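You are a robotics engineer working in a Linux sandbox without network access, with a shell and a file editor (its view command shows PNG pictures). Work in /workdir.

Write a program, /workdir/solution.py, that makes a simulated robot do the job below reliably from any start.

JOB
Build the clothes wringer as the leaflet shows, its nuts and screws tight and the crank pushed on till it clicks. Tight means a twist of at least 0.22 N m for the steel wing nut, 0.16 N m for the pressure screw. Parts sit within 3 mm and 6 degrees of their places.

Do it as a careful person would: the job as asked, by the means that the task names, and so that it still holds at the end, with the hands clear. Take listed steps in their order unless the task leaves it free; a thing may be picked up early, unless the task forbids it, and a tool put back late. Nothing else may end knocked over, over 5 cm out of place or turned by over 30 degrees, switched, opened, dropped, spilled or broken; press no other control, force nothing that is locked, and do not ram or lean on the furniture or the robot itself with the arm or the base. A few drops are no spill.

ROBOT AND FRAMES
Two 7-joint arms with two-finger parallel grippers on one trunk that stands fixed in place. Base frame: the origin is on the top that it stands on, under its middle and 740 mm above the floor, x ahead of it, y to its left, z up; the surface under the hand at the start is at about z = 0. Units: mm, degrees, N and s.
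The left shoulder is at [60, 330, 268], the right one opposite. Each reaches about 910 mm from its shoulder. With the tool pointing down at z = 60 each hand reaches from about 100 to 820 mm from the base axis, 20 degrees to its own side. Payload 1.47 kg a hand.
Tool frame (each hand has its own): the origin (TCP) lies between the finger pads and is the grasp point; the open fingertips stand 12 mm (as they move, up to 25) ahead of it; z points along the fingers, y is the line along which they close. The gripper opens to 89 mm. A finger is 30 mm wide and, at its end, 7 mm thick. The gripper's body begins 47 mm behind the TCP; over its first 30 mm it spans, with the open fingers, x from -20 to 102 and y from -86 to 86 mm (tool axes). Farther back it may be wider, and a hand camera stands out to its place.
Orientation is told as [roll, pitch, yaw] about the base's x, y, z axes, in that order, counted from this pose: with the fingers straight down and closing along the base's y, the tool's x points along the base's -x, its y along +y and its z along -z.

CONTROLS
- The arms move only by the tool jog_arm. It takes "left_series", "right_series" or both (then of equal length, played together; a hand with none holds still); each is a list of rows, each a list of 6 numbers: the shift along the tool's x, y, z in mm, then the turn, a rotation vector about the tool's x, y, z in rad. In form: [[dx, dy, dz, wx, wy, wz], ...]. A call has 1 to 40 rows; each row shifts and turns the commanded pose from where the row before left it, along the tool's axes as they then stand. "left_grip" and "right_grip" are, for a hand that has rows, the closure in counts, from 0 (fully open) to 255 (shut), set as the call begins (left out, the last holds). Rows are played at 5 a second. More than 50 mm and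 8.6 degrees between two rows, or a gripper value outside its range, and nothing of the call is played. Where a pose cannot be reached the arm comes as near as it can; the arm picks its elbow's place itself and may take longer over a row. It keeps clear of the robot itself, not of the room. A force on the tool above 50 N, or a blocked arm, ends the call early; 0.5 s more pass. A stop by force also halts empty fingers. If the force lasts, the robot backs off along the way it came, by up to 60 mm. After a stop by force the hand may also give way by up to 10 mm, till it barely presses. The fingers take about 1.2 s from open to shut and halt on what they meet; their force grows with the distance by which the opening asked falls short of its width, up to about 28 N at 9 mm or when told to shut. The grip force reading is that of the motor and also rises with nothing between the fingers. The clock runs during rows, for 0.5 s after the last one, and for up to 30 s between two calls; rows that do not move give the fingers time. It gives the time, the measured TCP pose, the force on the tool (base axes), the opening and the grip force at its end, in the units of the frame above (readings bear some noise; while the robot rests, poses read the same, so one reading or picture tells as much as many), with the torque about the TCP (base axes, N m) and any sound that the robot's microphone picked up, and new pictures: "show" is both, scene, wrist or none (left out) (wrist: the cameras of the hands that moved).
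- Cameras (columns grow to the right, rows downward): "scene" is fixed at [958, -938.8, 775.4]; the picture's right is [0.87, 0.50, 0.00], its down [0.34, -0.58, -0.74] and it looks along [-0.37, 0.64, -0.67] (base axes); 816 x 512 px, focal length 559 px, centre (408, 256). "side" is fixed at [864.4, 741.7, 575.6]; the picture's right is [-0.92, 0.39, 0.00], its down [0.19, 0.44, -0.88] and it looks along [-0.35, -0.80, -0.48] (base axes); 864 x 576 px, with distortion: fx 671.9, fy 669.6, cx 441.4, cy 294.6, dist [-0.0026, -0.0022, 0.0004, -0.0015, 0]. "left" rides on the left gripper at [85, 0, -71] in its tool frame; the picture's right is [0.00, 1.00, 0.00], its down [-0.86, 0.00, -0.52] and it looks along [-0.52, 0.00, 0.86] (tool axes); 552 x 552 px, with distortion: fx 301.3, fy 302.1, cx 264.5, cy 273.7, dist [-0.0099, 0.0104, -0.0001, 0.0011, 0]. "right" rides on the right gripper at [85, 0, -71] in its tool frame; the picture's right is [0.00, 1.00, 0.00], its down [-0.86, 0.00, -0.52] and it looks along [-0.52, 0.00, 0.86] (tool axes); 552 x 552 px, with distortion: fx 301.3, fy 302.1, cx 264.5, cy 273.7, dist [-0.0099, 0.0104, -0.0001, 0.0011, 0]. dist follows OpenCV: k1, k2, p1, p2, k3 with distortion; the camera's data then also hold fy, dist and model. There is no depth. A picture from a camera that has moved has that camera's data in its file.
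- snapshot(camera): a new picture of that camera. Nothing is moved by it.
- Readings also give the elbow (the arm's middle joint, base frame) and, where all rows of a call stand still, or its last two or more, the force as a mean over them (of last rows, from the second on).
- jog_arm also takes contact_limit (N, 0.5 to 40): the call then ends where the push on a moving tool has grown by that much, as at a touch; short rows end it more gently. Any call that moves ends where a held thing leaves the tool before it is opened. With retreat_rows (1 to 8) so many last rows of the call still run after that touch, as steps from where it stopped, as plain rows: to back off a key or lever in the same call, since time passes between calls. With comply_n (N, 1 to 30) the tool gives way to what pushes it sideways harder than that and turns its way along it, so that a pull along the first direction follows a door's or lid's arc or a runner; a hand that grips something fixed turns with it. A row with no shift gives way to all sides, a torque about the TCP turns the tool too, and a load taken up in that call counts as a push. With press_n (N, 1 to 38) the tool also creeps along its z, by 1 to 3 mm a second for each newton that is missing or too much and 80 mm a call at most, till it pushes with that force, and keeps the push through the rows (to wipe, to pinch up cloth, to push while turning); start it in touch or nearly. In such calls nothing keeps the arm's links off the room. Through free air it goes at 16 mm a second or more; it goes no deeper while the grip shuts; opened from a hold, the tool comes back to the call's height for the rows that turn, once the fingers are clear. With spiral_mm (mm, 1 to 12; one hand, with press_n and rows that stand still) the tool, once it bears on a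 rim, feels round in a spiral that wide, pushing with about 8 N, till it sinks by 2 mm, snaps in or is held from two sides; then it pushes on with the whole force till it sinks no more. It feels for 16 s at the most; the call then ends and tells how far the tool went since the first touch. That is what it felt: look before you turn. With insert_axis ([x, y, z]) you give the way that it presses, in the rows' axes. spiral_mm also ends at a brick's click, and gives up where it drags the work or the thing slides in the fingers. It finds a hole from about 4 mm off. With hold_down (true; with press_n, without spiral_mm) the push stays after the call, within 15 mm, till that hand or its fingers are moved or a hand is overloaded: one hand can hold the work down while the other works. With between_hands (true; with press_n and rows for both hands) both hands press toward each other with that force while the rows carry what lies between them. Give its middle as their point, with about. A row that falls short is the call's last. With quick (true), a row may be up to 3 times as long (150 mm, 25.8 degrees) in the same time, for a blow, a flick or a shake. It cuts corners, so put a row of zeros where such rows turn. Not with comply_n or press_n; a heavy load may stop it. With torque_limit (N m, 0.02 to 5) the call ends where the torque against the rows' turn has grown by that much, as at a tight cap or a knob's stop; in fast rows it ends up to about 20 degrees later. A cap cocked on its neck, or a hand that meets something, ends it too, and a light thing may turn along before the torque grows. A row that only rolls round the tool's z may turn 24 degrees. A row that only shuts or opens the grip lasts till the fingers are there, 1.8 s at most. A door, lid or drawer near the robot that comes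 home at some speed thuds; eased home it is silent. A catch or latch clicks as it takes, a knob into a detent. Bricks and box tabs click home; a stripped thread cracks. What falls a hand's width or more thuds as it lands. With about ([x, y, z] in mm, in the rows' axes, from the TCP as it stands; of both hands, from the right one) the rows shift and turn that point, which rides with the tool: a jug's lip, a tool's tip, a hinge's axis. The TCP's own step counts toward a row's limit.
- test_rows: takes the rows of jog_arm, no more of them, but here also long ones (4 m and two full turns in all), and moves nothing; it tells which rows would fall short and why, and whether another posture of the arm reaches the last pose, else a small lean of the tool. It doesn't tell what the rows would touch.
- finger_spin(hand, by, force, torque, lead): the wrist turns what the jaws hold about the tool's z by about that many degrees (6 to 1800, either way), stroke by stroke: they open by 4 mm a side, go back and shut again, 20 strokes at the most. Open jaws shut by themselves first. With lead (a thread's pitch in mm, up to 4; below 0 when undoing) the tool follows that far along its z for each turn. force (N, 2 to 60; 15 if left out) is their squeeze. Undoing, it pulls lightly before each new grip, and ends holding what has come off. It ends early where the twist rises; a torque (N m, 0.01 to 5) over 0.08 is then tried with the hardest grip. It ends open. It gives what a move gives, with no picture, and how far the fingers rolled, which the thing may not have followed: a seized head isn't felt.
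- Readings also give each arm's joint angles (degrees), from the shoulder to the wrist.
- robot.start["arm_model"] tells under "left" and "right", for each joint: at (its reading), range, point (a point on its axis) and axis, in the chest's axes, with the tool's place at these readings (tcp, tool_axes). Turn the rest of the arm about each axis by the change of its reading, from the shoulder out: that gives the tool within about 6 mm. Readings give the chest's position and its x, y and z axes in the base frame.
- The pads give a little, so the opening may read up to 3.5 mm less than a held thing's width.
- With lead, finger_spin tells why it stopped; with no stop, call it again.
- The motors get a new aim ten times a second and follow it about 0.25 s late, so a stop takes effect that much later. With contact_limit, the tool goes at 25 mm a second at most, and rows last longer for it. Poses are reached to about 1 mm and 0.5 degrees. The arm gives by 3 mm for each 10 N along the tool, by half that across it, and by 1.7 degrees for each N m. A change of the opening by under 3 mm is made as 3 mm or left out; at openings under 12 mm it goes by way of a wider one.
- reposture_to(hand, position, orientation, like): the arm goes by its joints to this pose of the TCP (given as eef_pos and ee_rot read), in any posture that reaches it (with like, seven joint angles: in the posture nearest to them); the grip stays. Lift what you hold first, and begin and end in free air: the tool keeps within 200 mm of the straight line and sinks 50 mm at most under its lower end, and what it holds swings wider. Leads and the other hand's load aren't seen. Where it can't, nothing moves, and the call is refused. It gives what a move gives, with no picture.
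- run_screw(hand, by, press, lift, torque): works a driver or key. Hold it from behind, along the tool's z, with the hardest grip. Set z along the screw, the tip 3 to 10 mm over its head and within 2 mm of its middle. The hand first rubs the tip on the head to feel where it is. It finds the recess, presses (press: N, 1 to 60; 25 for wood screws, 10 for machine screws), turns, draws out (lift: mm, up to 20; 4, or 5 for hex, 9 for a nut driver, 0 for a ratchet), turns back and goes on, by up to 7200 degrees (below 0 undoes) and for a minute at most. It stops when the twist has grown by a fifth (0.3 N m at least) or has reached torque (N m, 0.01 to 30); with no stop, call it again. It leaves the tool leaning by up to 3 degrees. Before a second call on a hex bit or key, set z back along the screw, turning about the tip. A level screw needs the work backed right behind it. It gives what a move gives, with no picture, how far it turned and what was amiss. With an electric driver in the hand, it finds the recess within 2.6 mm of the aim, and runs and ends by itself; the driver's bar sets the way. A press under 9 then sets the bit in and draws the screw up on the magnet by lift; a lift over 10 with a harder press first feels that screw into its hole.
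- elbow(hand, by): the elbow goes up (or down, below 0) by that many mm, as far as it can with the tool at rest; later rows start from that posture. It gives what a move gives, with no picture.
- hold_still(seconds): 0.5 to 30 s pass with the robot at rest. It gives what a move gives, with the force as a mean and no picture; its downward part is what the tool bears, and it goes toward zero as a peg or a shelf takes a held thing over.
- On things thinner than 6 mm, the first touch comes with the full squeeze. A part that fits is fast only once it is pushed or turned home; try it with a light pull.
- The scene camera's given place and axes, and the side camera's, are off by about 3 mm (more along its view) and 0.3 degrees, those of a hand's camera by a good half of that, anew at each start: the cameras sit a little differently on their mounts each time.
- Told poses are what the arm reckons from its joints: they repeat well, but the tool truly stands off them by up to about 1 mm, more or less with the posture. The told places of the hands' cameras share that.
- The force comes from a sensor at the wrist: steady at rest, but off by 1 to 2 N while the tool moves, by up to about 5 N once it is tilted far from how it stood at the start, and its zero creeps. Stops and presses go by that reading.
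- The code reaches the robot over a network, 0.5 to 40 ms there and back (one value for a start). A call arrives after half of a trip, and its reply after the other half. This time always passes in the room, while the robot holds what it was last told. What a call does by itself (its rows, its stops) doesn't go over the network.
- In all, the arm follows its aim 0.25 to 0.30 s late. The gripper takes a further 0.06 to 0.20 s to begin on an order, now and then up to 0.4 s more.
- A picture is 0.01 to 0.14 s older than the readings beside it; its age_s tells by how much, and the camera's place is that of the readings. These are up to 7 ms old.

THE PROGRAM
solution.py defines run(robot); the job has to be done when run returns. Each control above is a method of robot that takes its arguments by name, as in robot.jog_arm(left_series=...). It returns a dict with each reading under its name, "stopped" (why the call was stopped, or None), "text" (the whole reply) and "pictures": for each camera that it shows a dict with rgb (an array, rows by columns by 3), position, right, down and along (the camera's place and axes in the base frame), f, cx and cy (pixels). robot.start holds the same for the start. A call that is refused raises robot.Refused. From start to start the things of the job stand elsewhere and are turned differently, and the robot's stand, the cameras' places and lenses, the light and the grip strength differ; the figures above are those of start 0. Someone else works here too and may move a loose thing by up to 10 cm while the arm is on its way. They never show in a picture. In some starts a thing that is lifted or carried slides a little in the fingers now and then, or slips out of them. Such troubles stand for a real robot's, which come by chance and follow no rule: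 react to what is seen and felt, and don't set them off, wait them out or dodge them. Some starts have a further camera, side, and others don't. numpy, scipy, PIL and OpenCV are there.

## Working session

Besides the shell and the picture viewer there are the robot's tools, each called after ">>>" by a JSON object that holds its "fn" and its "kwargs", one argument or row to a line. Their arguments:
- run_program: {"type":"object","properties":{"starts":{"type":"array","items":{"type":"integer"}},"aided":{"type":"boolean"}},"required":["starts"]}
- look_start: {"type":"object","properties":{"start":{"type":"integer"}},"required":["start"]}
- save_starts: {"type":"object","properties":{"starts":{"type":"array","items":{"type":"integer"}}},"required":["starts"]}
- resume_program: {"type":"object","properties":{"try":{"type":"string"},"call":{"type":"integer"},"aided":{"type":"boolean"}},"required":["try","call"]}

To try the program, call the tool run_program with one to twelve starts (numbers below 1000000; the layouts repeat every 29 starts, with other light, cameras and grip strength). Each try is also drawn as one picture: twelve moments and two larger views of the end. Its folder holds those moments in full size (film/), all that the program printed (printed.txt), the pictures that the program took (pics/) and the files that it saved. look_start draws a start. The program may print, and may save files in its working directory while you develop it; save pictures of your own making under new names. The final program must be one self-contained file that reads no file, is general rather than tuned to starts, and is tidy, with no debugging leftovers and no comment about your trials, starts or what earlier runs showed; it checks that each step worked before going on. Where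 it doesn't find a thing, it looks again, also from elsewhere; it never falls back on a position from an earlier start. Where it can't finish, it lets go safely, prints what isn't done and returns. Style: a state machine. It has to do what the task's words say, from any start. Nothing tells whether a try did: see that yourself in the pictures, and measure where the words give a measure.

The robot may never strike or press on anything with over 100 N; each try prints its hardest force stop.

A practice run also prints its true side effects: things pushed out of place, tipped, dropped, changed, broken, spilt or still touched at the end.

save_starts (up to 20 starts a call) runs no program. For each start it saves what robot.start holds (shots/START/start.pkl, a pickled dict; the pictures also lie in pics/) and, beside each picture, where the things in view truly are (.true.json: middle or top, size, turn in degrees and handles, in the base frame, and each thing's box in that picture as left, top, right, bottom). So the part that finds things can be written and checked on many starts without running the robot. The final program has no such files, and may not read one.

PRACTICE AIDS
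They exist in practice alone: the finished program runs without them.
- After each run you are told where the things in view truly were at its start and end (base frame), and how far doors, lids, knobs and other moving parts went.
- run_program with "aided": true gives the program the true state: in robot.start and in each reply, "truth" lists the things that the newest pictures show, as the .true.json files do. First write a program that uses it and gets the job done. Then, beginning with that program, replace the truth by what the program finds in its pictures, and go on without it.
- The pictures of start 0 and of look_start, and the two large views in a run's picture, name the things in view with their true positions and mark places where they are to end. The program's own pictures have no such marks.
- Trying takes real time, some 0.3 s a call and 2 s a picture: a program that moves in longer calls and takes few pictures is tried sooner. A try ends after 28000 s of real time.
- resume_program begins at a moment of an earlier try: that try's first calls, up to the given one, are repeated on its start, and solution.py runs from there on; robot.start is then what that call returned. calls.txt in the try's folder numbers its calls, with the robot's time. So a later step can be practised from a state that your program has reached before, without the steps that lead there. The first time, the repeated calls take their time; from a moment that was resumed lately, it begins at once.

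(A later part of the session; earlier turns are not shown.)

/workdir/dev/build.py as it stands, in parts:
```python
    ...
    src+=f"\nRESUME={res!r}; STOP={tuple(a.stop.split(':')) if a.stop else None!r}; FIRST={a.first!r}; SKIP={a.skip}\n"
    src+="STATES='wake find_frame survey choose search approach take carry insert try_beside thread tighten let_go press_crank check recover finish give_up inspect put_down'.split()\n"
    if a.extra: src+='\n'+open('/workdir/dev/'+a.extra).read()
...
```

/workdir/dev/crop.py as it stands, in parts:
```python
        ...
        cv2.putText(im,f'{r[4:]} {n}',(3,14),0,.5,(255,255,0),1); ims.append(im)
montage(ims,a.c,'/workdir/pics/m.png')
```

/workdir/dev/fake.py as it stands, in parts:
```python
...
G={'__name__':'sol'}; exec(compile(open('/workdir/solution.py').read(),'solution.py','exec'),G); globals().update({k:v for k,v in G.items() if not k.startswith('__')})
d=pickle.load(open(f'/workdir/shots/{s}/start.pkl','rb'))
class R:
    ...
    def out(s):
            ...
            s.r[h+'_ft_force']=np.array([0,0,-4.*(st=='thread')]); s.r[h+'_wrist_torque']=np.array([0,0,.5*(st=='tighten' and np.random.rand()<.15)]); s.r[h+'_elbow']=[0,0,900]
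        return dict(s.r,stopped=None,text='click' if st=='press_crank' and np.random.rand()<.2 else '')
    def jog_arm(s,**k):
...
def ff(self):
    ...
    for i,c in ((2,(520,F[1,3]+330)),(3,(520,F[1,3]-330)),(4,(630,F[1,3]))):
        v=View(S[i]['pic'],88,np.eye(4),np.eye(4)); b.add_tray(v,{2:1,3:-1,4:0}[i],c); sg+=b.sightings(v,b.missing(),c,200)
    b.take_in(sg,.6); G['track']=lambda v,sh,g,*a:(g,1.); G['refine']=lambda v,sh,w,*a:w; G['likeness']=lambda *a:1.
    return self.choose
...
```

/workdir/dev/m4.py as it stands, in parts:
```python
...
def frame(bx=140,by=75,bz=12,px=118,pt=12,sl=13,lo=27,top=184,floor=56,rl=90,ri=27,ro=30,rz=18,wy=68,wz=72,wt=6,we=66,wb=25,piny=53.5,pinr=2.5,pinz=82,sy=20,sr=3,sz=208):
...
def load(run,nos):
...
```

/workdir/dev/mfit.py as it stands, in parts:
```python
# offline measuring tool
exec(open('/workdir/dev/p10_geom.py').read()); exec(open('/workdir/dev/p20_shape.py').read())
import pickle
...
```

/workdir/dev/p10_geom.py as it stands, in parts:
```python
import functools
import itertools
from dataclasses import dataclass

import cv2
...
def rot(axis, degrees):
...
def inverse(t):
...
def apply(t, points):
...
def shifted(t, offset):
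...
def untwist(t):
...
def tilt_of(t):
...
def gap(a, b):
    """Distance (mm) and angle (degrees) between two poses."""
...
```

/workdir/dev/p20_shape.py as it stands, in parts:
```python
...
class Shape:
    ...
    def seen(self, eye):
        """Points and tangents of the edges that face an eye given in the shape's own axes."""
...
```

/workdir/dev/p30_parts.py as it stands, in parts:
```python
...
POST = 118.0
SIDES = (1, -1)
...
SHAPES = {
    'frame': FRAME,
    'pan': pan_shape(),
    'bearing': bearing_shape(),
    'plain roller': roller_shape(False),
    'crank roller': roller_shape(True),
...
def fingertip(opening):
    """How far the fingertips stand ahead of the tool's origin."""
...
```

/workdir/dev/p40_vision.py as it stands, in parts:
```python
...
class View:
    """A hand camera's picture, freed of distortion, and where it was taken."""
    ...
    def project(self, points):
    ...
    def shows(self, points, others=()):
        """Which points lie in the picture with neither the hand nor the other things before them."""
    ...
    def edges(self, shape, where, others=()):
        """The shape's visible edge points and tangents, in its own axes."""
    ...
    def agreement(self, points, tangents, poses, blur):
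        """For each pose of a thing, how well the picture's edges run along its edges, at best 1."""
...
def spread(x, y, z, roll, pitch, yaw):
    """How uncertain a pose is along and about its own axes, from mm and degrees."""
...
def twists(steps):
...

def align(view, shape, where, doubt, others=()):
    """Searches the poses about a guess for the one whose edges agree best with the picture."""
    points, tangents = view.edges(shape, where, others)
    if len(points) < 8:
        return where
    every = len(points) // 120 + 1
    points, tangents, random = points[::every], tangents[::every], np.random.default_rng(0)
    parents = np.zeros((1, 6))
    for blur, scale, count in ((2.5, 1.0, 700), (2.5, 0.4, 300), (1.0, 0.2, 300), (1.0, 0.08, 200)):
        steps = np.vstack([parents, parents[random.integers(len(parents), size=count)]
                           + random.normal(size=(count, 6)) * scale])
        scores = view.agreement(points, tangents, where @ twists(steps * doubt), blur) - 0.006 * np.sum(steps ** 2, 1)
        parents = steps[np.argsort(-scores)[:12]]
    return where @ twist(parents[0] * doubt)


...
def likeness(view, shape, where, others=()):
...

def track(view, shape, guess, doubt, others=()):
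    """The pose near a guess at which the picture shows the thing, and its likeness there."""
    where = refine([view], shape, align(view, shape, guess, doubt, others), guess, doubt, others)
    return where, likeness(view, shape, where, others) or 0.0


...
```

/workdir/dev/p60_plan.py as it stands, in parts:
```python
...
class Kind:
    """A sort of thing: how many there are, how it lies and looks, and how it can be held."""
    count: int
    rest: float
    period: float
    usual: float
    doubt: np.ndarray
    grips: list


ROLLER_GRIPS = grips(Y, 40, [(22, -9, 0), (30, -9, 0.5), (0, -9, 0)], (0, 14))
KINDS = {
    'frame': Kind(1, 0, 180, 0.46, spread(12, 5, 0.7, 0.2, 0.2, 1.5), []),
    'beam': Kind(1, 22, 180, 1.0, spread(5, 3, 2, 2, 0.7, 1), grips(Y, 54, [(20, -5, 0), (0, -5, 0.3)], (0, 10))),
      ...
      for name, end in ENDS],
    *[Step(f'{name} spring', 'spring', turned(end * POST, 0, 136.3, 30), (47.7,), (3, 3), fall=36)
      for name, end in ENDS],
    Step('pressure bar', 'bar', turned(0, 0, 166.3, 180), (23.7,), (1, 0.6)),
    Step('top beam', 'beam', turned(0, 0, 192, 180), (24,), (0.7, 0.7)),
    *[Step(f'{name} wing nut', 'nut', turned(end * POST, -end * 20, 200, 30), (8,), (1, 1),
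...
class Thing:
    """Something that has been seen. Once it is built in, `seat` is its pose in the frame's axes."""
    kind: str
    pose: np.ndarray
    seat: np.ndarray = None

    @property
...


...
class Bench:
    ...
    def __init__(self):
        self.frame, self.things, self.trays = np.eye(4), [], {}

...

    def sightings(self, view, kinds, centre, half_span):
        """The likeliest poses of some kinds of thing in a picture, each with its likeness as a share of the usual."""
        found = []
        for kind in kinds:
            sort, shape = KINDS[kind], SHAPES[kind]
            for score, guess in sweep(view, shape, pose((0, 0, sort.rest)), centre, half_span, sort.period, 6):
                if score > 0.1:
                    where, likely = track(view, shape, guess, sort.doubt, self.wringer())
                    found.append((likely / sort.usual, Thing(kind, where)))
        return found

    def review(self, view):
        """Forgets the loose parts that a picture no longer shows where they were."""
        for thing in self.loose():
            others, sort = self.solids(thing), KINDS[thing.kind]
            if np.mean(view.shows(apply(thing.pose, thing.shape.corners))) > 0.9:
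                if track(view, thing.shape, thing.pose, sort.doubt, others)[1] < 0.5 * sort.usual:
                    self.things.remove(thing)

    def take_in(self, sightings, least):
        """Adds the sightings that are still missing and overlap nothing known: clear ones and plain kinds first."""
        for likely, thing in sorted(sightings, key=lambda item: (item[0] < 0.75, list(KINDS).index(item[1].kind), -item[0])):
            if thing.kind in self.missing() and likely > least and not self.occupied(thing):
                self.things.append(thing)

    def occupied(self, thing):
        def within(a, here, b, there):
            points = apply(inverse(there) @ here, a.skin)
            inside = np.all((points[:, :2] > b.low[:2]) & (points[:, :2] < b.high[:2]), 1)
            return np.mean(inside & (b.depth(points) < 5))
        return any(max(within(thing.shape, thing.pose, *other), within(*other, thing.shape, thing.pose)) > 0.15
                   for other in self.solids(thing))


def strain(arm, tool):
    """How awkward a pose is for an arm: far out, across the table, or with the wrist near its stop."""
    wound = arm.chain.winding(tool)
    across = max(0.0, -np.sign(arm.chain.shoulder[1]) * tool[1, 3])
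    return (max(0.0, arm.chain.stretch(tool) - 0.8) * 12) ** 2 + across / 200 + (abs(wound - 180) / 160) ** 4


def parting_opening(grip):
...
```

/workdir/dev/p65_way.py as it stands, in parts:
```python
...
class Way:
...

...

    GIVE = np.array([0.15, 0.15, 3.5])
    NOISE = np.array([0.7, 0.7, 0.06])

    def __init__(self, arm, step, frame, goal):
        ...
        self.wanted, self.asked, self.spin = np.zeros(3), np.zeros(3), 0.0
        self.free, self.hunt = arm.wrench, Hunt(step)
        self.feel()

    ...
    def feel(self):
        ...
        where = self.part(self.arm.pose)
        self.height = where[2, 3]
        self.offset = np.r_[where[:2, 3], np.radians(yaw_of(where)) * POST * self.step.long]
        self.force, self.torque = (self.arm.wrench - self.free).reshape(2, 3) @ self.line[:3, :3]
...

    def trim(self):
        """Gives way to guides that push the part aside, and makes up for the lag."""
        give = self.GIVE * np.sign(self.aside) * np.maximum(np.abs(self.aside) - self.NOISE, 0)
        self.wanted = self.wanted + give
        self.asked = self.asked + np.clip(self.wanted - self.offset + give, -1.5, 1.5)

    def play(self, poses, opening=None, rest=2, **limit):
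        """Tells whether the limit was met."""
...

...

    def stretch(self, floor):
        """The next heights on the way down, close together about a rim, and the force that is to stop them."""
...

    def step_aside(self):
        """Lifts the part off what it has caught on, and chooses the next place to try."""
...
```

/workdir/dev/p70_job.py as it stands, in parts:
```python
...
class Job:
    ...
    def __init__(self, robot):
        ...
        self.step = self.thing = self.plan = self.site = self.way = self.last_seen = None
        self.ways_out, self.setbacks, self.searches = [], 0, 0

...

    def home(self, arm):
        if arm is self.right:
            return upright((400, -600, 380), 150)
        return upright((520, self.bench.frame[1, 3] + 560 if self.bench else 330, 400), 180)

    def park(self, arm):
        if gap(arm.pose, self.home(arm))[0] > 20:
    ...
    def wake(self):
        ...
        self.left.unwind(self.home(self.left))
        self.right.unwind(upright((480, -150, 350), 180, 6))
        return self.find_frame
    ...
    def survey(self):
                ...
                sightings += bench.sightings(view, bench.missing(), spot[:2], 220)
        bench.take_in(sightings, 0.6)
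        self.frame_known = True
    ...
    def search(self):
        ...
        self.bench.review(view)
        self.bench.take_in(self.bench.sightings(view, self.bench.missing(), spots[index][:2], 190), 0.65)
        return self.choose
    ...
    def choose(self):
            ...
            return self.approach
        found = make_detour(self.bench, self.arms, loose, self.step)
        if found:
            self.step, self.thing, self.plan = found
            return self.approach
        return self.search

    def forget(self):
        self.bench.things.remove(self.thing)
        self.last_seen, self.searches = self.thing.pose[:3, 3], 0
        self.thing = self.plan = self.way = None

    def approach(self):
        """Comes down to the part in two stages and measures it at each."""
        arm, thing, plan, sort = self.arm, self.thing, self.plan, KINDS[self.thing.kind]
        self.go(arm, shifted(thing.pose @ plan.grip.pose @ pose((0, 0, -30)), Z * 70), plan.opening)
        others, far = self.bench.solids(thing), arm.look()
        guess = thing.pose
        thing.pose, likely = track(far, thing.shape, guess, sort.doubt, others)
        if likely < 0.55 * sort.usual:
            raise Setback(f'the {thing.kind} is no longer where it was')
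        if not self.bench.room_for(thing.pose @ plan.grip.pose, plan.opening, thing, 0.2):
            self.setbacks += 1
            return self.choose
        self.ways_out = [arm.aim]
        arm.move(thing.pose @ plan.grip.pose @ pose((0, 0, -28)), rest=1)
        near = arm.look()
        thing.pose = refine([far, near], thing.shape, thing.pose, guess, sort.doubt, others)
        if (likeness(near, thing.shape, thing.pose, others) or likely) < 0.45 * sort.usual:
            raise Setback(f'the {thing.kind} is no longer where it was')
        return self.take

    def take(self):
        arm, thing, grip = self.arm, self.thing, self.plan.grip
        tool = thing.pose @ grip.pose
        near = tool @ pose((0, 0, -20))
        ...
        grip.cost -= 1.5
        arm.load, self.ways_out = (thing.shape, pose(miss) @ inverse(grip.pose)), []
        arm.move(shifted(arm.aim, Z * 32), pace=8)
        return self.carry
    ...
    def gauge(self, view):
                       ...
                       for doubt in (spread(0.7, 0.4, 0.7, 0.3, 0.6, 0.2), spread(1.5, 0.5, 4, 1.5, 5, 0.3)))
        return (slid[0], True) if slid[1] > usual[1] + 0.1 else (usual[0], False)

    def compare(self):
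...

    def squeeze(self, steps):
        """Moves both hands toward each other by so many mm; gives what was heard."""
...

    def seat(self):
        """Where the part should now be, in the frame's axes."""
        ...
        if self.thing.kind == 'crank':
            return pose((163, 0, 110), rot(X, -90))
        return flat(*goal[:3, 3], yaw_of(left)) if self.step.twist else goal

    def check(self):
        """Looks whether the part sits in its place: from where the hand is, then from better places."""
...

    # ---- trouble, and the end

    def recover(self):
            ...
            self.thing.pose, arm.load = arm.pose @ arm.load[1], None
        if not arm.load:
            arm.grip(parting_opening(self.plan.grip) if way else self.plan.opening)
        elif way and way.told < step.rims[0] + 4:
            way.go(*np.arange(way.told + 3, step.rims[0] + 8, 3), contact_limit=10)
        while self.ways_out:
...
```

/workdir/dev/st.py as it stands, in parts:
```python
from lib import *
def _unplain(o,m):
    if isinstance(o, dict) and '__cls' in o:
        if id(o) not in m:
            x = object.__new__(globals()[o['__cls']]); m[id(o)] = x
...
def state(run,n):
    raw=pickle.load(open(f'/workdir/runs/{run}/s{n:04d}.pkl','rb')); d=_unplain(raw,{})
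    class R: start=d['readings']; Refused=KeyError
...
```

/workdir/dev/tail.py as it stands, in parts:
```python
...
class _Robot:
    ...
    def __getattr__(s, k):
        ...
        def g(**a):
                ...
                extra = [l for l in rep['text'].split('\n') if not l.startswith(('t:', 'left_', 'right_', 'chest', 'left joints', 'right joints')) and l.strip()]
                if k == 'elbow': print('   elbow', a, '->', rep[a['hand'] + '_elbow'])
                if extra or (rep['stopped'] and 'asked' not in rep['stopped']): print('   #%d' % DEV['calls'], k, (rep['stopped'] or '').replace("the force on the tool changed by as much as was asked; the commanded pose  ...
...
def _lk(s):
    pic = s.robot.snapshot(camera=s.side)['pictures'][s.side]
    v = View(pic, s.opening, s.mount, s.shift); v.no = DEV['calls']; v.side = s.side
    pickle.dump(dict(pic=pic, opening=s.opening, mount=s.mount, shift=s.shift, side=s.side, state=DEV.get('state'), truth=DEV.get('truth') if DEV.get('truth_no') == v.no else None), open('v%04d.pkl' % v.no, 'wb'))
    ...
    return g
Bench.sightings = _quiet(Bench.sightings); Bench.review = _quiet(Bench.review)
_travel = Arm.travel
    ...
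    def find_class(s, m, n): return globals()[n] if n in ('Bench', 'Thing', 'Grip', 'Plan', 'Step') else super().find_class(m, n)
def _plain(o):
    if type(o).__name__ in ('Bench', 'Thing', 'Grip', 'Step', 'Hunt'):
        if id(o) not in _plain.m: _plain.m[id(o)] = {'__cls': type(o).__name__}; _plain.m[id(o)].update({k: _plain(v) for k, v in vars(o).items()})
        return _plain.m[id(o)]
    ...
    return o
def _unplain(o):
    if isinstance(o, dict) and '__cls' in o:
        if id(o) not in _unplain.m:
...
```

```bash
cd /workdir/dev; mkdir -p old2; cp p*.py tail.py old2/; python - <<'E'
import re
def sub(f,a,b,n=1):
    s=open(f).read(); assert s.count(a)>=1,(f,a); assert n==0 or s.count(a)==n,(f,a,s.count(a)); open(f,'w').write(s.replace(a,b))
# ---- vision: several views
sub('p40_vision.py','''def align(view, shape, where, doubt, others=()):
    """Searches the poses about a guess for the one whose edges agree best with the picture."""
    points, tangents = view.edges(shape, where, others)
    if len(points) < 8:
        return where
    every = len(points) // 120 + 1
    points, tangents, random = points[::every], tangents[::every], np.random.default_rng(0)
    parents = np.zeros((1, 6))
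''','''def align(views, shape, where, doubt, others=()):
    """Searches the poses about a guess for the one whose edges agree best with the pictures."""
    sights = []
    for view in views:
        points, tangents = view.edges(shape, where, others)
        every = len(points) // 120 + 1
        if len(points) >= 8:
            sights.append(functools.partial(view.agreement, points[::every], tangents[::every]))
    if not sights:
        return where
    parents, random = np.zeros((1, 6)), np.random.default_rng(0)
''')
sub('p40_vision.py','''        scores = view.agreement(points, tangents, where @ twists(steps * doubt), blur) - 0.006 * np.sum(steps ** 2, 1)
''','''        poses = where @ twists(steps * doubt)
        scores = np.mean([agreement(poses, blur) for agreement in sights], 0) - 0.006 * np.sum(steps ** 2, 1)
''')
sub('p40_vision.py','''def track(view, shape, guess, doubt, others=()):
    """The pose near a guess at which the picture shows the thing, and its likeness there."""
    where = refine([view], shape, align(view, shape, guess, doubt, others), guess, doubt, others)
    return where, likeness(view, shape, where, others) or 0.0
''','''def track(view, shape, guess, doubt, others=(), earlier=()):
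    """The pose near a guess at which a picture and earlier ones show the thing, and its likeness there."""
    views = [*earlier, view]
    where = refine(views, shape, align(views, shape, guess, doubt, others), guess, doubt, others)
    return where, likeness(view, shape, where, others) or 0.0
''')
# ---- way
s=open('p65_way.py').read()
a=s.index('    def trim(self):'); b=s.index('    def play(self')
s=s[:a]+'''    def trim(self):
        """Gives way to guides that push the part aside, and elsewhere makes up for the lag."""
        give = self.GIVE * np.sign(self.aside) * np.maximum(np.abs(self.aside) - self.NOISE, 0)
        self.wanted = np.where(give == 0, self.wanted, (self.wanted + self.offset + give) / 2)
        self.asked = self.asked + np.clip(np.where(give == 0, self.wanted - self.offset, give), -1.5, 1.5)

'''+s[b:]
a=s.index('    def stretch(self'); b=s.index('    def step_aside')
s=s[:a]+'''    def near_rim(self, height):
        return any(-3.5 < height - rim < 5 for rim in (*self.step.rims, 0))

    def stretch(self, floor):
        """The next heights on the way down, close together about a rim, and the force that is to stop them."""
        heights, slow = [self.told], self.near_rim(self.told)
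        while heights[-1] > floor and self.near_rim(heights[-1]) == slow:
            heights.append(max(floor, heights[-1] - (1.0 if slow or self.near_rim(heights[-1] - 3.5) else 4.5)))
        return heights[1:], 3 if slow else 6

    def bears(self):
        """Pushes on a little at a time; tells whether the part stays where it is or only rubs in its guides."""
        self.lowest = start = min(self.height, self.lowest)
        stops = start < self.step.lands or any(abs(start - rim) < 3.5 for rim in self.step.rims)
        for push in np.arange(1, 5 if stops else 8) * 1.1:
            self.go(min(start - push, self.told))
            if self.height < start - 1:
                return False
            rubbing = 0.8 * np.linalg.norm(self.aside * (1, 1, 1000 / POST))
            if self.force[2] > np.clip(rubbing, 2.5 if stops else 7, 7):
                break
            self.trim()
        return True

    def descend(self, floor):
        """Goes down till the part bears on something or has come to the floor; tells whether it bears."""
        self.lowest = self.height
        while self.told > floor + 0.1:
            heights, limit = self.stretch(floor)
            touched = self.go(*heights, contact_limit=limit) or self.force[2] > 1.5
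            if self.height < floor + 1:
                break
            if touched and self.bears():
                return True
            self.trim()
        return False

'''+s[b:]
s=s.replace("GIVE = np.array([0.15, 0.15, 3.5])","GIVE = np.array([0.25, 0.25, 4.5])")
s=s.replace("        self.free, self.hunt = arm.wrench, Hunt(step)\n","        self.free, self.hunt, self.lowest = arm.wrench, Hunt(step), np.inf\n")
open('p65_way.py','w').write(s)
# ---- plan
f='p60_plan.py'
sub(f,"turned(end * POST, 0, 136.3, 30), (47.7,), (3, 3), fall=36)","turned(end * POST, 0, 138, 30), (46,), (3, 3), fall=35)")
sub(f,"turned(0, 0, 166.3, 180), (23.7,), (1, 0.6))","turned(0, 0, 168.5, 180), (21.5,), (1, 0.6), lands=4)")
sub(f,"turned(0, 0, 192, 180), (24,), (0.7, 0.7))","turned(0, 0, 192, 180), (24,), (0.7, 0.7), lands=3)")
sub(f,'''    """Something that has been seen. Once it is built in, `seat` is its pose in the frame's axes."""
    kind: str
    pose: np.ndarray
    seat: np.ndarray = None
''','''    """Something that has been seen, in these views. Once it is built in, `seat` is its pose in the frame's axes."""
    kind: str
    pose: np.ndarray
    seat: np.ndarray = None
    views: tuple = ()
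''')
sub(f,"self.frame, self.things, self.trays = np.eye(4), [], {}","self.frame, self.things, self.trays, self.doubted = np.eye(4), [], {}, []")
s=open(f).read()
a=s.index('    def sightings(self'); b=s.index('    def occupied')
s=s[:a]+'''    def sightings(self, view, kinds, centre, half_span):
        """The likeliest poses of some kinds of thing in a picture, each with its likeness as a share of the usual."""
        found, others = [], self.wringer()
        for kind in kinds:
            sort, shape = KINDS[kind], SHAPES[kind]
            for lying in sort.lyings:
                for score, guess in sweep(view, shape, lying, centre, half_span, sort.period, 6):
                    if score > 0.1 and not self.leaflet(guess[None, :3, 3]) > 25:
                        where, likely = track(view, shape, guess, sort.doubt, others)
                        shown = np.mean(view.shows(apply(where, shape.skin), others))
                        doubts = sum(other.kind == kind and gap(other.pose, where)[0] < 12 for other in self.doubted)
                        likely *= min(1.0, 0.3 + shown) * 0.65 ** doubts / sort.usual
                        found.append((likely, Thing(kind, where, views=(view,))))
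        return found

    def measure(self, thing, view):
        """Fits a loose part to a new picture and, unless it has moved, to the earlier ones; gives its likeness."""
        sort, others = KINDS[thing.kind], self.solids(thing)
        alone, jointly = (track(view, thing.shape, thing.pose, sort.doubt, others, earlier)
                          for earlier in ((), thing.views))
        moved = alone[1] > jointly[1] + 0.2 * sort.usual
        where, likely = alone if moved else jointly
        if likely > 0.5 * sort.usual:
            thing.pose, thing.views = where, (view,) if moved else (*thing.views[-2:], view)
        return likely / sort.usual

    def review(self, view):
        """Forgets the loose parts that a picture no longer shows where they were."""
        for thing in self.loose():
            shown = np.mean(view.shows(apply(thing.pose, thing.shape.corners), self.wringer()))
            if shown > 0.9 and self.measure(thing, view) < 0.5:
                self.things.remove(thing)

    def take_in(self, sightings):
        """Adds the sightings that are still missing and overlap nothing known: clear ones and plain kinds first."""
        def rank(sighting):
            return sighting[0] < 0.75, list(KINDS).index(sighting[1].kind), -sighting[0]

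        for likely, thing in sorted(sightings, key=rank):
            if thing.kind in self.missing() and likely > 0.6 and not self.occupied(thing):
                self.things.append(thing)

'''+s[b:]
open(f,'w').write(s)
sub(f,'''    count: int
    rest: float
    period: float
    usual: float
    doubt: np.ndarray
    grips: list
''','''    count: int
    rests: tuple
    period: float
    usual: float
    doubt: np.ndarray
    grips: list

    @property
    def lyings(self):
        return [pose((0, 0, rest)) for rest in self.rests]
''')
s=open(f).read()
for k,r in {'frame':'(0,)','beam':'(22, 10)','board':'(20, 8)','bar':'(20, 8)'}.items():
    s=re.sub(rf"('{k}': Kind\(\d, )[\d.]+",lambda m:m.group(1)+r,s)
s=re.sub(r"(': Kind\(\d, )([\d.]+),",r"\1(\2,),",s)
s=s.replace('''    across = max(0.0, -np.sign(arm.chain.shoulder[1]) * tool[1, 3])
    return (max(0.0, arm.chain.stretch(tool) - 0.8) * 12) ** 2 + across / 200 + (abs(wound - 180) / 160) ** 4''','''    across = max(0.0, -np.sign(arm.chain.shoulder[1]) * tool[1, 3])
    cramped = max(0.0, 460 - np.hypot(*(apply(tool, (0, 0, -247)) - arm.chain.shoulder)[:2])) * (arm.side == 'left')
    far = max(0.0, arm.chain.stretch(tool) - 0.8)
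    return (far * 12) ** 2 + across / 200 + cramped / 60 + (abs(wound - 180) / 160) ** 4''')
s=s.replace('''"""How awkward a pose is for an arm: far out, across the table, or with the wrist near its stop."""''','''"""How awkward a pose is: far out, across the table, leaning back toward the wall, or near the wrist's stop."""''')
open(f,'w').write(s)
E
grep -n "Kind(" p60_plan.py | cut -c1-80
```

```text
49:    'frame': Kind(1, (0,), 180, 0.46, spread(12, 5, 0.7, 0.2, 0.2, 1.5), []),
50:    'beam': Kind(1, (22, 10), 180, 1.0, spread(5, 3, 2, 2, 0.7, 1), grips(Y, 
51:    'board': Kind(2, (20, 8), 180, 0.88, spread(6, 4, 3, 7, 2, 1.5),
54:    'bar': Kind(1, (20, 8), 180, 0.77, spread(5, 3, 2, 2, 0.7, 1), grips(Y, 3
55:    'crank roller': Kind(1, (24,), 360, 0.63, spread(6, 3, 1.5, 0.01, 0.7, 1)
56:    'plain roller': Kind(1, (24,), 180, 0.78, spread(6, 3, 1.5, 0.01, 0.7, 1)
57:    'pan': Kind(1, (14,), 180, 0.55, spread(6, 3, 1.5, 1, 0.7, 1), grips(Y, 5
58:    'crank': Kind(1, (14.7,), 360, 0.6, spread(3, 3, 1, 1, 1, 2), crank_grips
59:    'saddle': Kind(2, (18,), 180, 0.41, spread(2.5, 2.5, 1, 1.5, 1.5, 5),
61:    'bearing': Kind(2, (14,), 180, 0.42, spread(2.5, 2.5, 1, 1.5, 1.5, 5), gr
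62:    'screw': Kind(2, (4,), 180, 0.42, spread(3, 3, 1, 1, 1, 6), grips(Y, 7.4,
63:    'nut': Kind(2, (4,), 180, 0.43, spread(2, 2, 1, 1, 1, 7), grips(Y, 3.5, [
64:    'spring': Kind(2, (4,), 1, 0.63, spread(2, 2, 1, 1, 1, 0.01),
```

```bash
cd /workdir/dev; python - <<'E'
def sub(f,a,b,n=1):
    s=open(f).read(); assert s.count(a)>=1,(f,a); assert n==0 or s.count(a)==n,(f,a,s.count(a)); open(f,'w').write(s.replace(a,b))
def between(f,a,b,new):
    s=open(f).read(); i=s.index(a); j=s.index(b,i); open(f,'w').write(s[:i]+new+s[j:])
f='p65_way.py'
sub(f,"        self.height = where[2, 3]\n","        self.height, self.lowest = where[2, 3], min(self.lowest, where[2, 3])\n")
sub(f,"        self.lowest = start = min(self.height, self.lowest)\n","        start = self.lowest\n")
f='p70_job.py'
between(f,"    def home(self","    def park",'''    def home(self, arm):
        return upright((400, -600, 380), 150) if arm is self.right else upright((600, 330, 380), 180)

''')
sub(f,"bench.take_in(sightings, 0.6)","bench.take_in(sightings)")
sub(f,"self.bench.missing(), spots[index][:2], 190), 0.65)","self.bench.missing(), spots[index][:2], 190))")
sub(f,"self.right.unwind(upright((480, -150, 350), 180, 6))","self.right.unwind(upright((480, -150, 350), 180, 6))")
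between(f,"        found = make_detour(","    def take(self)",'''        found = make_detour(self.bench, self.arms, loose, self.step)
        if found:
            self.step, self.thing, self.plan = found
            return self.approach
        for thing in loose:
            self.forget(thing)
        return self.search

    def forget(self, thing):
        """Gives up a part as it was known. If a single picture was all that spoke for it, it is doubted there."""
        self.bench.things.remove(thing)
        if len(thing.views) == 1:
            self.bench.doubted.append(thing)
            self.searches = max(self.searches - 1, 0)
        if len(thing.views) != 1 or self.last_seen is None:
            self.last_seen, self.searches = thing.pose[:3, 3], 0

    def approach(self):
        """Comes down to the part in two stages and measures it at each."""
        arm, thing, plan = self.arm, self.thing, self.plan
        self.go(arm, shifted(thing.pose @ plan.grip.pose @ pose((0, 0, -30)), Z * 70), plan.opening)
        if self.bench.measure(thing, arm.look()) < 0.55:
            raise Setback(f'the {thing.kind} is no longer where it was')
        if not self.bench.room_for(thing.pose @ plan.grip.pose, plan.opening, thing, 0.2):
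            self.setbacks += 1
            return self.choose
        self.ways_out = [arm.aim]
        arm.move(thing.pose @ plan.grip.pose @ pose((0, 0, -28)), rest=1)
        near = arm.look()
        if near.faces(thing.shape, thing.pose, self.bench.solids(thing)) and self.bench.measure(thing, near) < 0.45:
            raise Setback(f'the {thing.kind} is no longer where it was')
        return self.take

''')
sub(f,"arm.load, self.ways_out = (thing.shape, pose(miss) @ inverse(grip.pose)), []","arm.load, thing.views, self.ways_out = (thing.shape, pose(miss) @ inverse(grip.pose)), (), []")
sub(f,"arm.move(shifted(arm.aim, Z * 32), pace=8)","arm.move(shifted(arm.aim, Z * 32), pace=8, contact_limit=18)")
sub(f,"        return (slid[0], True) if slid[1] > usual[1] + 0.1 else (usual[0], False)\n",'''        clearly = self.thing.kind != 'spring' and slid[1] > max(usual[1] + 0.1, 0.6 * KINDS[self.thing.kind].usual)
        return (slid if clearly else usual)[0], clearly
''')
between(f,"    def squeeze(self","    def seat(self",'''    def squeeze(self, shifts):
        """Shifts both hands at once, in the frame's axes; gives the forces on them and whether a click was heard."""
        axes = self.site[:3, :3]
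        rows = {f'{arm.side}_series': [[*(axes @ shift @ arm.aim[:3, :3]).tolist(), 0, 0, 0]] + [[0] * 6] * 2
                for arm, shift in zip(self.arms, shifts)}
        reply = self.left.call('jog_arm', **rows)
        for arm, shift in zip(self.arms, shifts):
            arm.aim = arm.pose if reply['stopped'] else shifted(arm.aim, axes @ shift)
        return np.array([arm.wrench[:3] @ axes for arm in self.arms]), bool(re.search('heard:.*(snap|click)', reply['text']))

    def press_crank(self):
        """The right hand backs the far post while the left one pushes the crank's hub home."""
        outward, hub = np.outer(SIDES, X), (inverse(self.site) @ self.thing.pose)[0, 3] + 6.3
        self.go(self.right, self.prop(-1, -152, 104, 30), 30)
        self.left.travel(self.prop(1, hub + 12, 110, 0), self.bench.ceiling, 0)
        free, _ = self.squeeze(0 * outward)
        self.right.line(self.prop(-1, -126, 104, 30), pace=1.5, contact_limit=3)
        self.left.line(self.prop(1, 165, 110, 0), pace=1.5, contact_limit=3)
        (forces, _), clicked = self.squeeze(0 * outward), False
        for rise in [5] * 28 + [-9] * 10:
            pushes = (forces - free)[:, 0] * SIDES
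            if clicked or pushes[0] > 44:
                rise = -9
            if rise < 0 and pushes.max() < 6:
                break
            excess = forces - free - outward * np.clip(pushes[0] + rise, 0, 47)
            forces, heard = self.squeeze(np.clip(excess * (0.45, 0.2, 0.2), -4, 4))
            clicked |= heard
        for _ in range(2):
            self.squeeze(10 * outward)
        self.park(self.right)
        self.clicked = clicked
        return self.check

''')
E
grep -n "faces" p40_vision.py
```

```text
(no output)
```

```bash
cd /workdir/dev; cat > ed.py <<'E'
def sub(f,a,b,n=1):
    s=open(f).read(); assert s.count(a)>=1,(f,a); assert n==0 or s.count(a)==n,(f,a,s.count(a)); open(f,'w').write(s.replace(a,b))
def between(f,a,b,new):
    s=open(f).read(); i=s.index(a); j=s.index(b,i) if b else len(s); open(f,'w').write(s[:i]+new+s[j:])
E
python - <<'E'
from ed import *
sub('p10_geom.py','import itertools\n','import itertools\nimport re\n')
open('p65_way.py','a').write('''

class Vice:
    """Both hands, pushing toward each other along the wringer."""

    OUTWARD = np.outer(SIDES, X)
    GIVE = np.array([0.45, 0.2, 0.2])

    def __init__(self, arms, frame):
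        self.arms, self.axes, self.clicked = arms, frame[:3, :3], False
        self.free = self.forces = np.zeros((2, 3))
        self.shift(0 * self.OUTWARD)
        self.free = self.forces

    @property
    def push(self):
        return self.forces[0, 0]

    def shift(self, shifts):
        """Shifts both hands at once, in the frame's axes; then feels and listens."""
        rows = {f'{arm.side}_series': [[*(self.axes @ shift @ arm.aim[:3, :3]).tolist(), 0, 0, 0]] + [[0] * 6] * 2
                for arm, shift in zip(self.arms, shifts)}
        reply = self.arms[0].call('jog_arm', **rows)
        for arm, shift in zip(self.arms, shifts):
            arm.aim = arm.pose if reply['stopped'] else shifted(arm.aim, self.axes @ shift)
        self.forces = np.array([arm.wrench[:3] @ self.axes for arm in self.arms]) - self.free
        self.clicked |= bool(re.search('heard:.*(snap|click)', reply['text']))

    def add(self, force):
        """Changes the push by about so much, and keeps it straight."""
        excess = self.forces - self.OUTWARD * np.clip(self.push + force, 0, 47)
        self.shift(np.clip(excess * self.GIVE, -4, 4))
''')
f='p70_job.py'
sub(f,'''        near = arm.look()
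        if near.faces(thing.shape, thing.pose, self.bench.solids(thing)) and self.bench.measure(thing, near) < 0.45:
''','''        near = arm.look()
        shown = likeness(near, thing.shape, thing.pose, self.bench.solids(thing)) is not None
        if shown and self.bench.measure(thing, near) < 0.45:
''')
between(f,"    def squeeze(self","    def seat(self",'''    def press_crank(self):
        """The right hand backs the far post while the left one pushes the crank's hub home."""
        hub = (inverse(self.site) @ self.thing.pose)[0, 3] + 6.3
        self.go(self.right, self.prop(-1, -152, 104, 30), 30)
        self.left.travel(self.prop(1, hub + 12, 110, 0), self.bench.ceiling, 0)
        vice = Vice(self.arms, self.site)
        self.right.line(self.prop(-1, -126, 104, 30), pace=1.5, contact_limit=3)
        self.left.line(self.prop(1, 165, 110, 0), pace=1.5, contact_limit=3)
        vice.shift(0 * vice.OUTWARD)
        for _ in range(28):
            if not vice.clicked and vice.push < 44:
                vice.add(5)
        for _ in range(10):
            if vice.push > 5:
                vice.add(-9)
        for _ in range(2):
            vice.shift(10 * vice.OUTWARD)
        self.clicked |= vice.clicked
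        self.park(self.right)
        return self.check

''')
sub(f,"pose((163, 0, 110), rot(X, -90))","pose((162, 0, 110), rot(X, -90))")
between(f,"    def check(self","    # ---- trouble",'''    def inspect(self, seat):
        """Where the part is seen about its seat, and how clearly: from where the hand is, then from better places."""
        thing, sort, looks = self.thing, KINDS[self.thing.kind], []
        doubts = [np.where(sort.doubt < 1e-3, sort.doubt, doubt)
                  for doubt in (spread(1, 1, 1.5, 1.5, 1.5, 1), spread(2.5, 2.5, 10, 5, 4, 2))]
        thing.pose = seat
        for choice in range(4):
            view = self.look_at(seat[:3, 3], 230, choice - 1, thing) if choice else self.arm.look()
            seated, astray = (track(view, thing.shape, seat, doubt, self.bench.wringer()) for doubt in doubts)
            if seated[1] > max(0.75 * sort.usual, astray[1] - 0.2 * sort.usual):
                return seated[0], seated[1] / sort.usual
            looks += [(seated[0], seated[1] / sort.usual), (astray[0], astray[1] / sort.usual - 0.2)]
        return max(looks, key=lambda look: look[1])

    def check(self):
        """Looks whether the part sits in its place. One that is seen beside it is taken, or pressed, again."""
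        thing, seat = self.thing, self.seat()
        thing.pose, likely = self.inspect(self.site @ seat)
        if likely < 0.5:
            raise Setback(f'the {self.step.name} is not to be seen in its place')
        distance, angle = gap(thing.pose, self.site @ seat)
        if not (self.clicked if thing.kind == 'crank' else distance < 4 and angle < 10):
            print(f'Setback: the {self.step.name} is not yet home')
            self.setbacks += 1
            return self.press_crank if thing.kind == 'crank' and self.setbacks < PATIENCE else self.choose
        thing.seat = seat
        self.bench.set_frame(self.bench.frame)
        self.todo.pop(0)
        self.setbacks, self.searches, self.last_seen, self.bench.doubted = 0, 0, None, []
        return self.choose

''')
sub(f,"self.ways_out, self.setbacks, self.searches = [], 0, 0","self.ways_out, self.setbacks, self.searches, self.clicked = [], 0, 0, False")
sub(f,'''        if not arm.load:
            self.forget()
            return self.search
''','''        if not arm.load and way and step.lasting and not step.twist:
            self.way = None
            return self.check
        if not arm.load:
            self.forget(self.thing)
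            self.thing = self.plan = self.way = None
            return self.search
''')
f='tail.py'
sub(f,"def _plain(o):\n","def _plain(o):\n    if isinstance(o, View): return {'__view': getattr(o, 'file', None)}\n")
sub(f,"def _unplain(o):\n","def _view(f):\n    d = pickle.load(open(f, 'rb')); v = View(d['pic'], d['opening'], d['mount'], d['shift']); v.file = f; v.no = int(f[-8:-4]); return v\ndef _unplain(o):\n    if isinstance(o, dict) and '__view' in o: return _view(os.path.join(os.path.dirname(RESUME), os.path.basename(o['__view'])) if not os.path.exists(o['__view']) else o['__view'])\n")
sub(f,"v.no = DEV['calls']; v.side = s.side","v.no = DEV['calls']; v.side = s.side; v.file = os.path.abspath('v%04d.pkl' % v.no)")
sub(f,"Bench.sightings = _quiet(Bench.sightings)",'''_ti = Bench.take_in
def _take_in(s, sightings):
    before = list(s.things); _ti(s, sightings)
    print('    took in', [(t.kind, round(l, 2), t.pose[:3, 3].round().tolist()) for l, t in sightings if t in s.things and t not in before], 'missing', s.missing())
Bench.take_in = _take_in
_insp = Job.inspect
def _inspect(s, seat):
    w, l = _insp(s, seat); print('    INSPECT', s.step.name, 'like %.2f' % l, untwist(inverse(seat) @ w) * [1, 1, 1, 57.3, 57.3, 57.3]); return w, l
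Job.inspect = _inspect
_vs = Vice.shift
def _vshift(s, shifts):
    _vs(s, shifts); print('    vice', np.round(shifts, 1).tolist(), s.forces.round(1).tolist(), [apply(a.pose, (-15.5, 0, fingertip(a.opening))).round(1).tolist() for a in s.arms])
Vice.shift = _vshift
Bench.sightings = _quiet(Bench.sightings)''')
sub(f,"if k == 'elbow': print","if any('leant' in e for e in extra): print('   joints', rep['left_joint angles'], rep['right_joint angles'])\n                if k == 'elbow': print")
sub('build.py',' give_up inspect put_down',' give_up put_down')
sub('st.py',"def _unplain(o,m):\n","def _unplain(o,m):\n    if isinstance(o, dict) and '__view' in o: return view(m['run'],int(o['__view'][-8:-4]))\n")
sub('st.py',"d=_unplain(raw,{})","d=_unplain(raw,{'run':run})")
sub('fake.py',"b.take_in(sg,.6); G['track']=lambda v,sh,g,*a:(g,1.)","b.take_in(sg); G['track']=lambda v,sh,g,*a:(g,1.)")
sub('fake.py',"text='click' if","text='heard: snap' if")
sub('fake.py',"v=View(S[i]['pic'],88,np.eye(4),np.eye(4));","v=View(S[i]['pic'],88,np.eye(4),np.eye(4)); v.no=0;")
E
python build.py; (time python fake.py 1) 2>&1 | tail -5; grep -E "Setback|Trace|Not done|approach" /tmp/fake_start1/log.txt | cut -c1-170; grep -c . /tmp/fake_start1/log.txt
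```

```text
1984 lines
END ('finish', None) calls 479 t 798.1000000000345 real 28

real	0m28.431s
user	0m28.667s
sys	0m0.363s
[4 t=3 r=12] approach: drip pan ('right', array([-22.  ,   0.  ,  21.58]), np.float64(0.0), 64.0, 0.0, True, 0)
[26 t=41 r=15] approach: right bearing ('right', array([  0.  , -15.  ,  25.45]), np.float64(0.6), 47.0, 51.0, True, 0)
[45 t=69 r=16] approach: left bearing ('right', array([ 0.  , 15.  , 25.45]), np.float64(0.0), 47.0, 51.0, True, 0)
[64 t=97 r=16] approach: plain roller ('right', array([-22.  ,   0.  ,  14.85]), np.float64(0.0), 54.0, 0.0, True, 0)
[90 t=140 r=17] approach: crank roller ('right', array([ 0.  ,  0.  , 14.85]), 0.0, 54.0, 0.0, True, 0)
[112 t=177 r=17] approach: right saddle ('right', array([ 0.  , 15.  , 16.45]), np.float64(0.0), 47.0, 12.0, True, 0)
[131 t=204 r=17] approach: left saddle ('right', array([ 0.  , 15.  , 16.45]), np.float64(0.0), 47.0, 3.0, True, 0)
[151 t=234 r=22] approach: right spring ('right', array([ 0.  ,  0.  , 42.46]), 0.0, 31.5, 30.0, True, 0)
[170 t=257 r=25] approach: left spring ('right', array([ 0.  ,  0.  , 42.46]), 0.0, 31.5, 30.0, True, 0)
[189 t=280 r=25] approach: pressure bar ('right', array([-20.  ,   0.  ,  18.51]), np.float64(0.0), 46.0, 0.0, True, 0)
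[211 t=310 r=25] approach: top beam ('left', array([-20.  ,   0.  ,  16.93]), np.float64(0.0), 68.0, 0.0, True, 0)
[234 t=344 r=26] approach: right wing nut ('right', array([ 0.  ,  0.  , 36.98]), 0.0, 17.5, 0.0, True, 0)
[271 t=415 r=26] approach: left wing nut ('right', array([ 0.  ,  0.  , 36.98]), 0.0, 17.5, 0.0, True, 0)
[316 t=506 r=26] approach: right pressure screw ('right', array([ 0. ,  0. , 60.7]), 0.0, 21.4, 0.0, True, 0)
[351 t=572 r=26] approach: left pressure screw ('right', array([ 0. ,  0. , 60.7]), 0.0, 21.4, 0.0, True, 0)
[386 t=639 r=26] approach: near feed board ('left', array([20.  , -5.47, 17.88]), np.float64(0.6), 59.6, 0.0, True, 18)
[405 t=668 r=27] approach: far feed board ('right', array([ 0. ,  0. , 20.4]), 1.0, 58.0, 0.0, False, 0)
[426 t=702 r=27] approach: far feed board ('right', array([20.  , -5.47, 17.88]), np.float64(0.0), 59.6, 0.0, True, 18)
[444 t=730 r=28] approach: crank ('right', array([ 0.  , 18.72, 22.1 ]), 1.1, 24.0, 0.0, True, 82)
346
```

```bash
cd /workdir/dev; cat > t16.py <<'E'
from st import *
import sys
NM={'drip pan':'pan','brass bearing':'bearing','saddle block':'saddle','coil spring':'spring','pressure bar':'bar','top beam':'beam','steel wing nut':'nut','pressure screw':'screw','feed board':'board'}
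def views(run,st): 
    out=[]
    for f in sorted(glob.glob(f'/workdir/runs/{run}/v*.pkl')):
        d=pickle.load(open(f,'rb'))
        if d['state'][0]==st: out.append((int(f[-8:-4]),d))
    return out
def states(run): return sorted(int(f[-8:-4]) for f in glob.glob(f'/workdir/runs/{run}/s*.pkl'))
if __name__=='__main__':
  for s in sys.argv[1:]:
    run='012_start'+s; vs=views(run,'survey'); j=state(run,min(n for n in states(run) if n>=vs[-1][0])); b=j.bench; b.things=[]; b.doubted=[]
    sg=[]; T={}
    for (no,d),side in zip([vs[3],vs[7],vs[8]],(1,0,-1)):
        v=view(run,no); sg+=b.sightings(v,b.missing(),j.tray_spot(side)[:2],220)
        for t in d['truth'] or []: T[(t['name'],round(t['centre'][0]/5),round(t['centre'][1]/5))]=t
    b.take_in(sg); out=[]
    for l,t in sg:
        if t in b.things:
            c=[np.linalg.norm(np.array(x['centre'])[:2]-t.pose[:2,3]) for x in T.values() if NM.get(x['name'],x['name'])==t.kind]
            out.append(f"{t.kind[:7]} {l:.2f}/{min(c) if c else -1:.0f}"+(f"/t{tilt_of(t.pose):.0f}" if tilt_of(t.pose)>4 else ''))
    rest={}
    for l,t in sg:
        if t not in b.things and not b.occupied(t): rest[t.kind]=max(rest.get(t.kind,0),round(l,2))
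    print(s,'missing',b.missing(),' '.join(out),'| false',{k:float(v) for k,v in rest.items() if v>.5},flush=True)
E
(python t16.py 0 1 5 6 7 8 > /tmp/a.txt 2>&1 &) ; python t16.py 10 14 15 22 23 26; sleep 3; cat /tmp/a.txt
```

```text
10 missing [] beam 1.04/2 board 1.08/2 bar 0.92/2 pan 1.01/1 crank 0.96/-1 screw 1.26/58 screw 0.99/1 nut 1.11/59 spring 0.85/2 spring 0.83/1 board 0.85/2 crank r 0.89/13 plain r 1.01/1 saddle 1.12/1 saddle 1.11/2 bearing 0.89/2 bearing 1.31/0 nut 1.05/0 | false {'spring': 0.66, 'board': 0.75}
14 missing [] beam 1.02/1 board 1.09/1/t20 bar 0.87/1 pan 0.94/1 crank 0.99/-1 screw 1.26/58 nut 1.30/57 spring 0.91/2 spring 0.89/2 board 0.95/2 crank r 1.04/15 plain r 1.18/1 saddle 1.30/3 saddle 1.18/3 bearing 1.13/2 bearing 1.03/3 screw 1.29/2 nut 1.14/1 | false {'saddle': 0.58, 'spring': 0.69}
15 missing [] beam 1.07/1 board 1.10/1 bar 0.81/1 pan 0.98/2 crank 0.96/-1 screw 1.07/59 nut 1.11/59 spring 0.85/3 spring 0.91/1 board 0.87/1 crank r 0.98/14 plain r 1.10/1 saddle 1.08/2 saddle 1.17/2 bearing 1.28/1 bearing 0.83/2 screw 1.20/1 nut 1.21/1 | false {'spring': 0.68, 'bearing': 0.63}
22 missing ['nut'] beam 1.08/1 board 1.09/1 bar 0.82/1 pan 0.91/0 crank 0.92/-1 screw 1.07/59 spring 1.03/51 spring 0.84/1 board 1.02/2/t7 crank r 0.89/13 plain r 1.01/1 saddle 1.03/0 saddle 1.20/1 bearing 0.67/5 bearing 0.95/1 screw 1.10/1 nut 1.15/1 | false {'spring': 0.81}
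23 missing [] beam 1.07/1 board 1.12/1 bar 0.85/1 spring 0.81/445 pan 1.00/2 crank 1.02/-1 screw 0.97/1 screw 1.39/59 nut 1.00/60 spring 1.03/2 board 0.83/1/t6 crank r 0.90/12 plain r 0.99/1 saddle 1.22/1 saddle 1.12/1 bearing 0.75/2 bearing 1.13/2 nut 1.08/3 | false {'spring': 0.75}
26 missing [] beam 1.08/3 board 1.10/2 bar 0.96/3 pan 1.10/3 crank 0.96/-1 screw 1.39/62 nut 1.38/62 spring 0.98/2 spring 0.80/2 board 0.95/2 crank r 1.05/14 plain r 1.19/2 saddle 1.20/2 saddle 1.24/2 bearing 1.33/2 bearing 0.62/3 screw 1.15/2 nut 1.34/3 | false {'spring': 0.64, 'nut': 0.75}
0 missing ['nut'] beam 1.10/1 board 1.08/1 bar 0.93/1 pan 1.11/3 crank 1.01/-1 screw 1.26/59 screw 1.10/1 nut 1.10/60 spring 0.90/1 spring 0.97/0 board 0.99/2 crank r 1.00/12 plain r 1.12/2 saddle 1.43/1 saddle 1.36/1 bearing 1.33/2 bearing 1.01/1 | false {'spring': 0.81, 'bearing': 0.59, 'nut': 0.54}
1 missing [] beam 1.09/1 board 1.07/4/t8 bar 0.82/1 pan 1.05/3 crank 1.00/-1 screw 1.69/60 screw 1.11/1 nut 1.09/1 nut 1.28/60 spring 1.03/1 spring 0.93/1 board 0.98/1 crank r 1.02/13 plain r 1.16/1 saddle 1.29/1 saddle 1.48/1 bearing 1.46/2 bearing 1.05/1 | false {'spring': 0.56, 'plain roller': 0.56}
5 missing [] beam 1.05/1 board 1.07/2/t16 bar 0.82/2 pan 0.98/1 crank 0.93/-1 screw 1.29/59 nut 1.29/59 spring 1.04/1 spring 0.83/1 board 0.93/2 crank r 0.98/15 plain r 1.11/1 saddle 1.12/3 saddle 1.56/2 bearing 1.23/2 bearing 0.94/3 screw 1.26/2 nut 1.24/1 | false {'spring': 0.68}
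6 missing ['bearing'] beam 1.09/1 board 1.17/1/t13 bar 1.08/1 pan 0.97/1 crank 1.05/-1 screw 1.51/62 nut 0.98/2 nut 1.19/62 spring 0.88/3 spring 0.92/2 board 0.89/2 crank r 0.99/12 plain r 1.13/2 saddle 1.17/1 saddle 1.33/1 bearing 1.27/2 screw 1.08/1 | false {'bearing': 0.59, 'spring': 0.81}
7 missing [] beam 1.08/1 board 1.07/1 bar 0.98/1 pan 1.02/3 crank 0.95/-1 screw 1.35/61 screw 1.01/3 nut 0.95/1 nut 1.24/61 spring 0.99/2 spring 0.88/2 board 0.89/1 crank r 0.87/13 plain r 1.11/1 saddle 1.25/1 saddle 1.18/0 bearing 0.90/2 bearing 0.93/1 | false {'saddle': 0.53, 'spring': 0.58}
8 missing [] beam 1.06/1 board 1.07/1 bar 0.82/0 pan 1.05/3 crank 1.05/-1 screw 1.49/60 nut 1.15/60 spring 1.01/4 spring 0.92/2 board 0.96/2 crank r 0.93/12 plain r 1.12/1 saddle 1.23/1 saddle 1.21/2 bearing 1.10/1 bearing 0.94/1 screw 1.11/1 nut 1.10/2 | false {'spring': 0.55, 'nut': 0.66}
```

```bash
cd /workdir/dev; cat > t17.py <<'E'
from t16 import *
ims=[]
for s,kinds in (('22',('spring','nut')),('23',('spring','nut')),('0',('spring','nut')),('6',('bearing','spring')),('26',('bearing','nut'))):
    run='012_start'+s; vs=views(run,'survey'); j=state(run,min(n for n in states(run) if n>=vs[-1][0])); b=j.bench; b.things=[]; b.doubted=[]; sg=[]
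    for (no,d),side in zip([vs[3],vs[7],vs[8]],(1,0,-1)):
        v=view(run,no); sg+=b.sightings(v,kinds,j.tray_spot(side)[:2],220)
    row=[]
    for k in kinds:
        seen=[]
        for l,t in sorted([x for x in sg if x[1].kind==k],key=lambda x:-x[0]):
            if len(seen)<5 and all(np.linalg.norm(t.pose[:3,3]-p)>6 for p in seen):
                seen.append(t.pose[:3,3]); v=t.views[0]; c=v.project(apply(t.pose,(0,0,8)))
                im=cv2.resize(cv2.getRectSubPix(v.rgb,(52,52),tuple(map(float,c))).clip(0,255).astype(np.uint8),(156,156),interpolation=cv2.INTER_CUBIC)
                cv2.putText(im,f'{s} {k[:3]} {l:.2f}',(2,12),0,.45,(255,255,0),1); row.append(im)
        row+=[np.zeros((156,156,3),np.uint8)]*(5-len(seen))
    ims.append(np.hstack(row))
cv2.imwrite('/workdir/pics/m.png',np.vstack(ims)[...,::-1])
E
python t17.py
```

```text
(no output)
```

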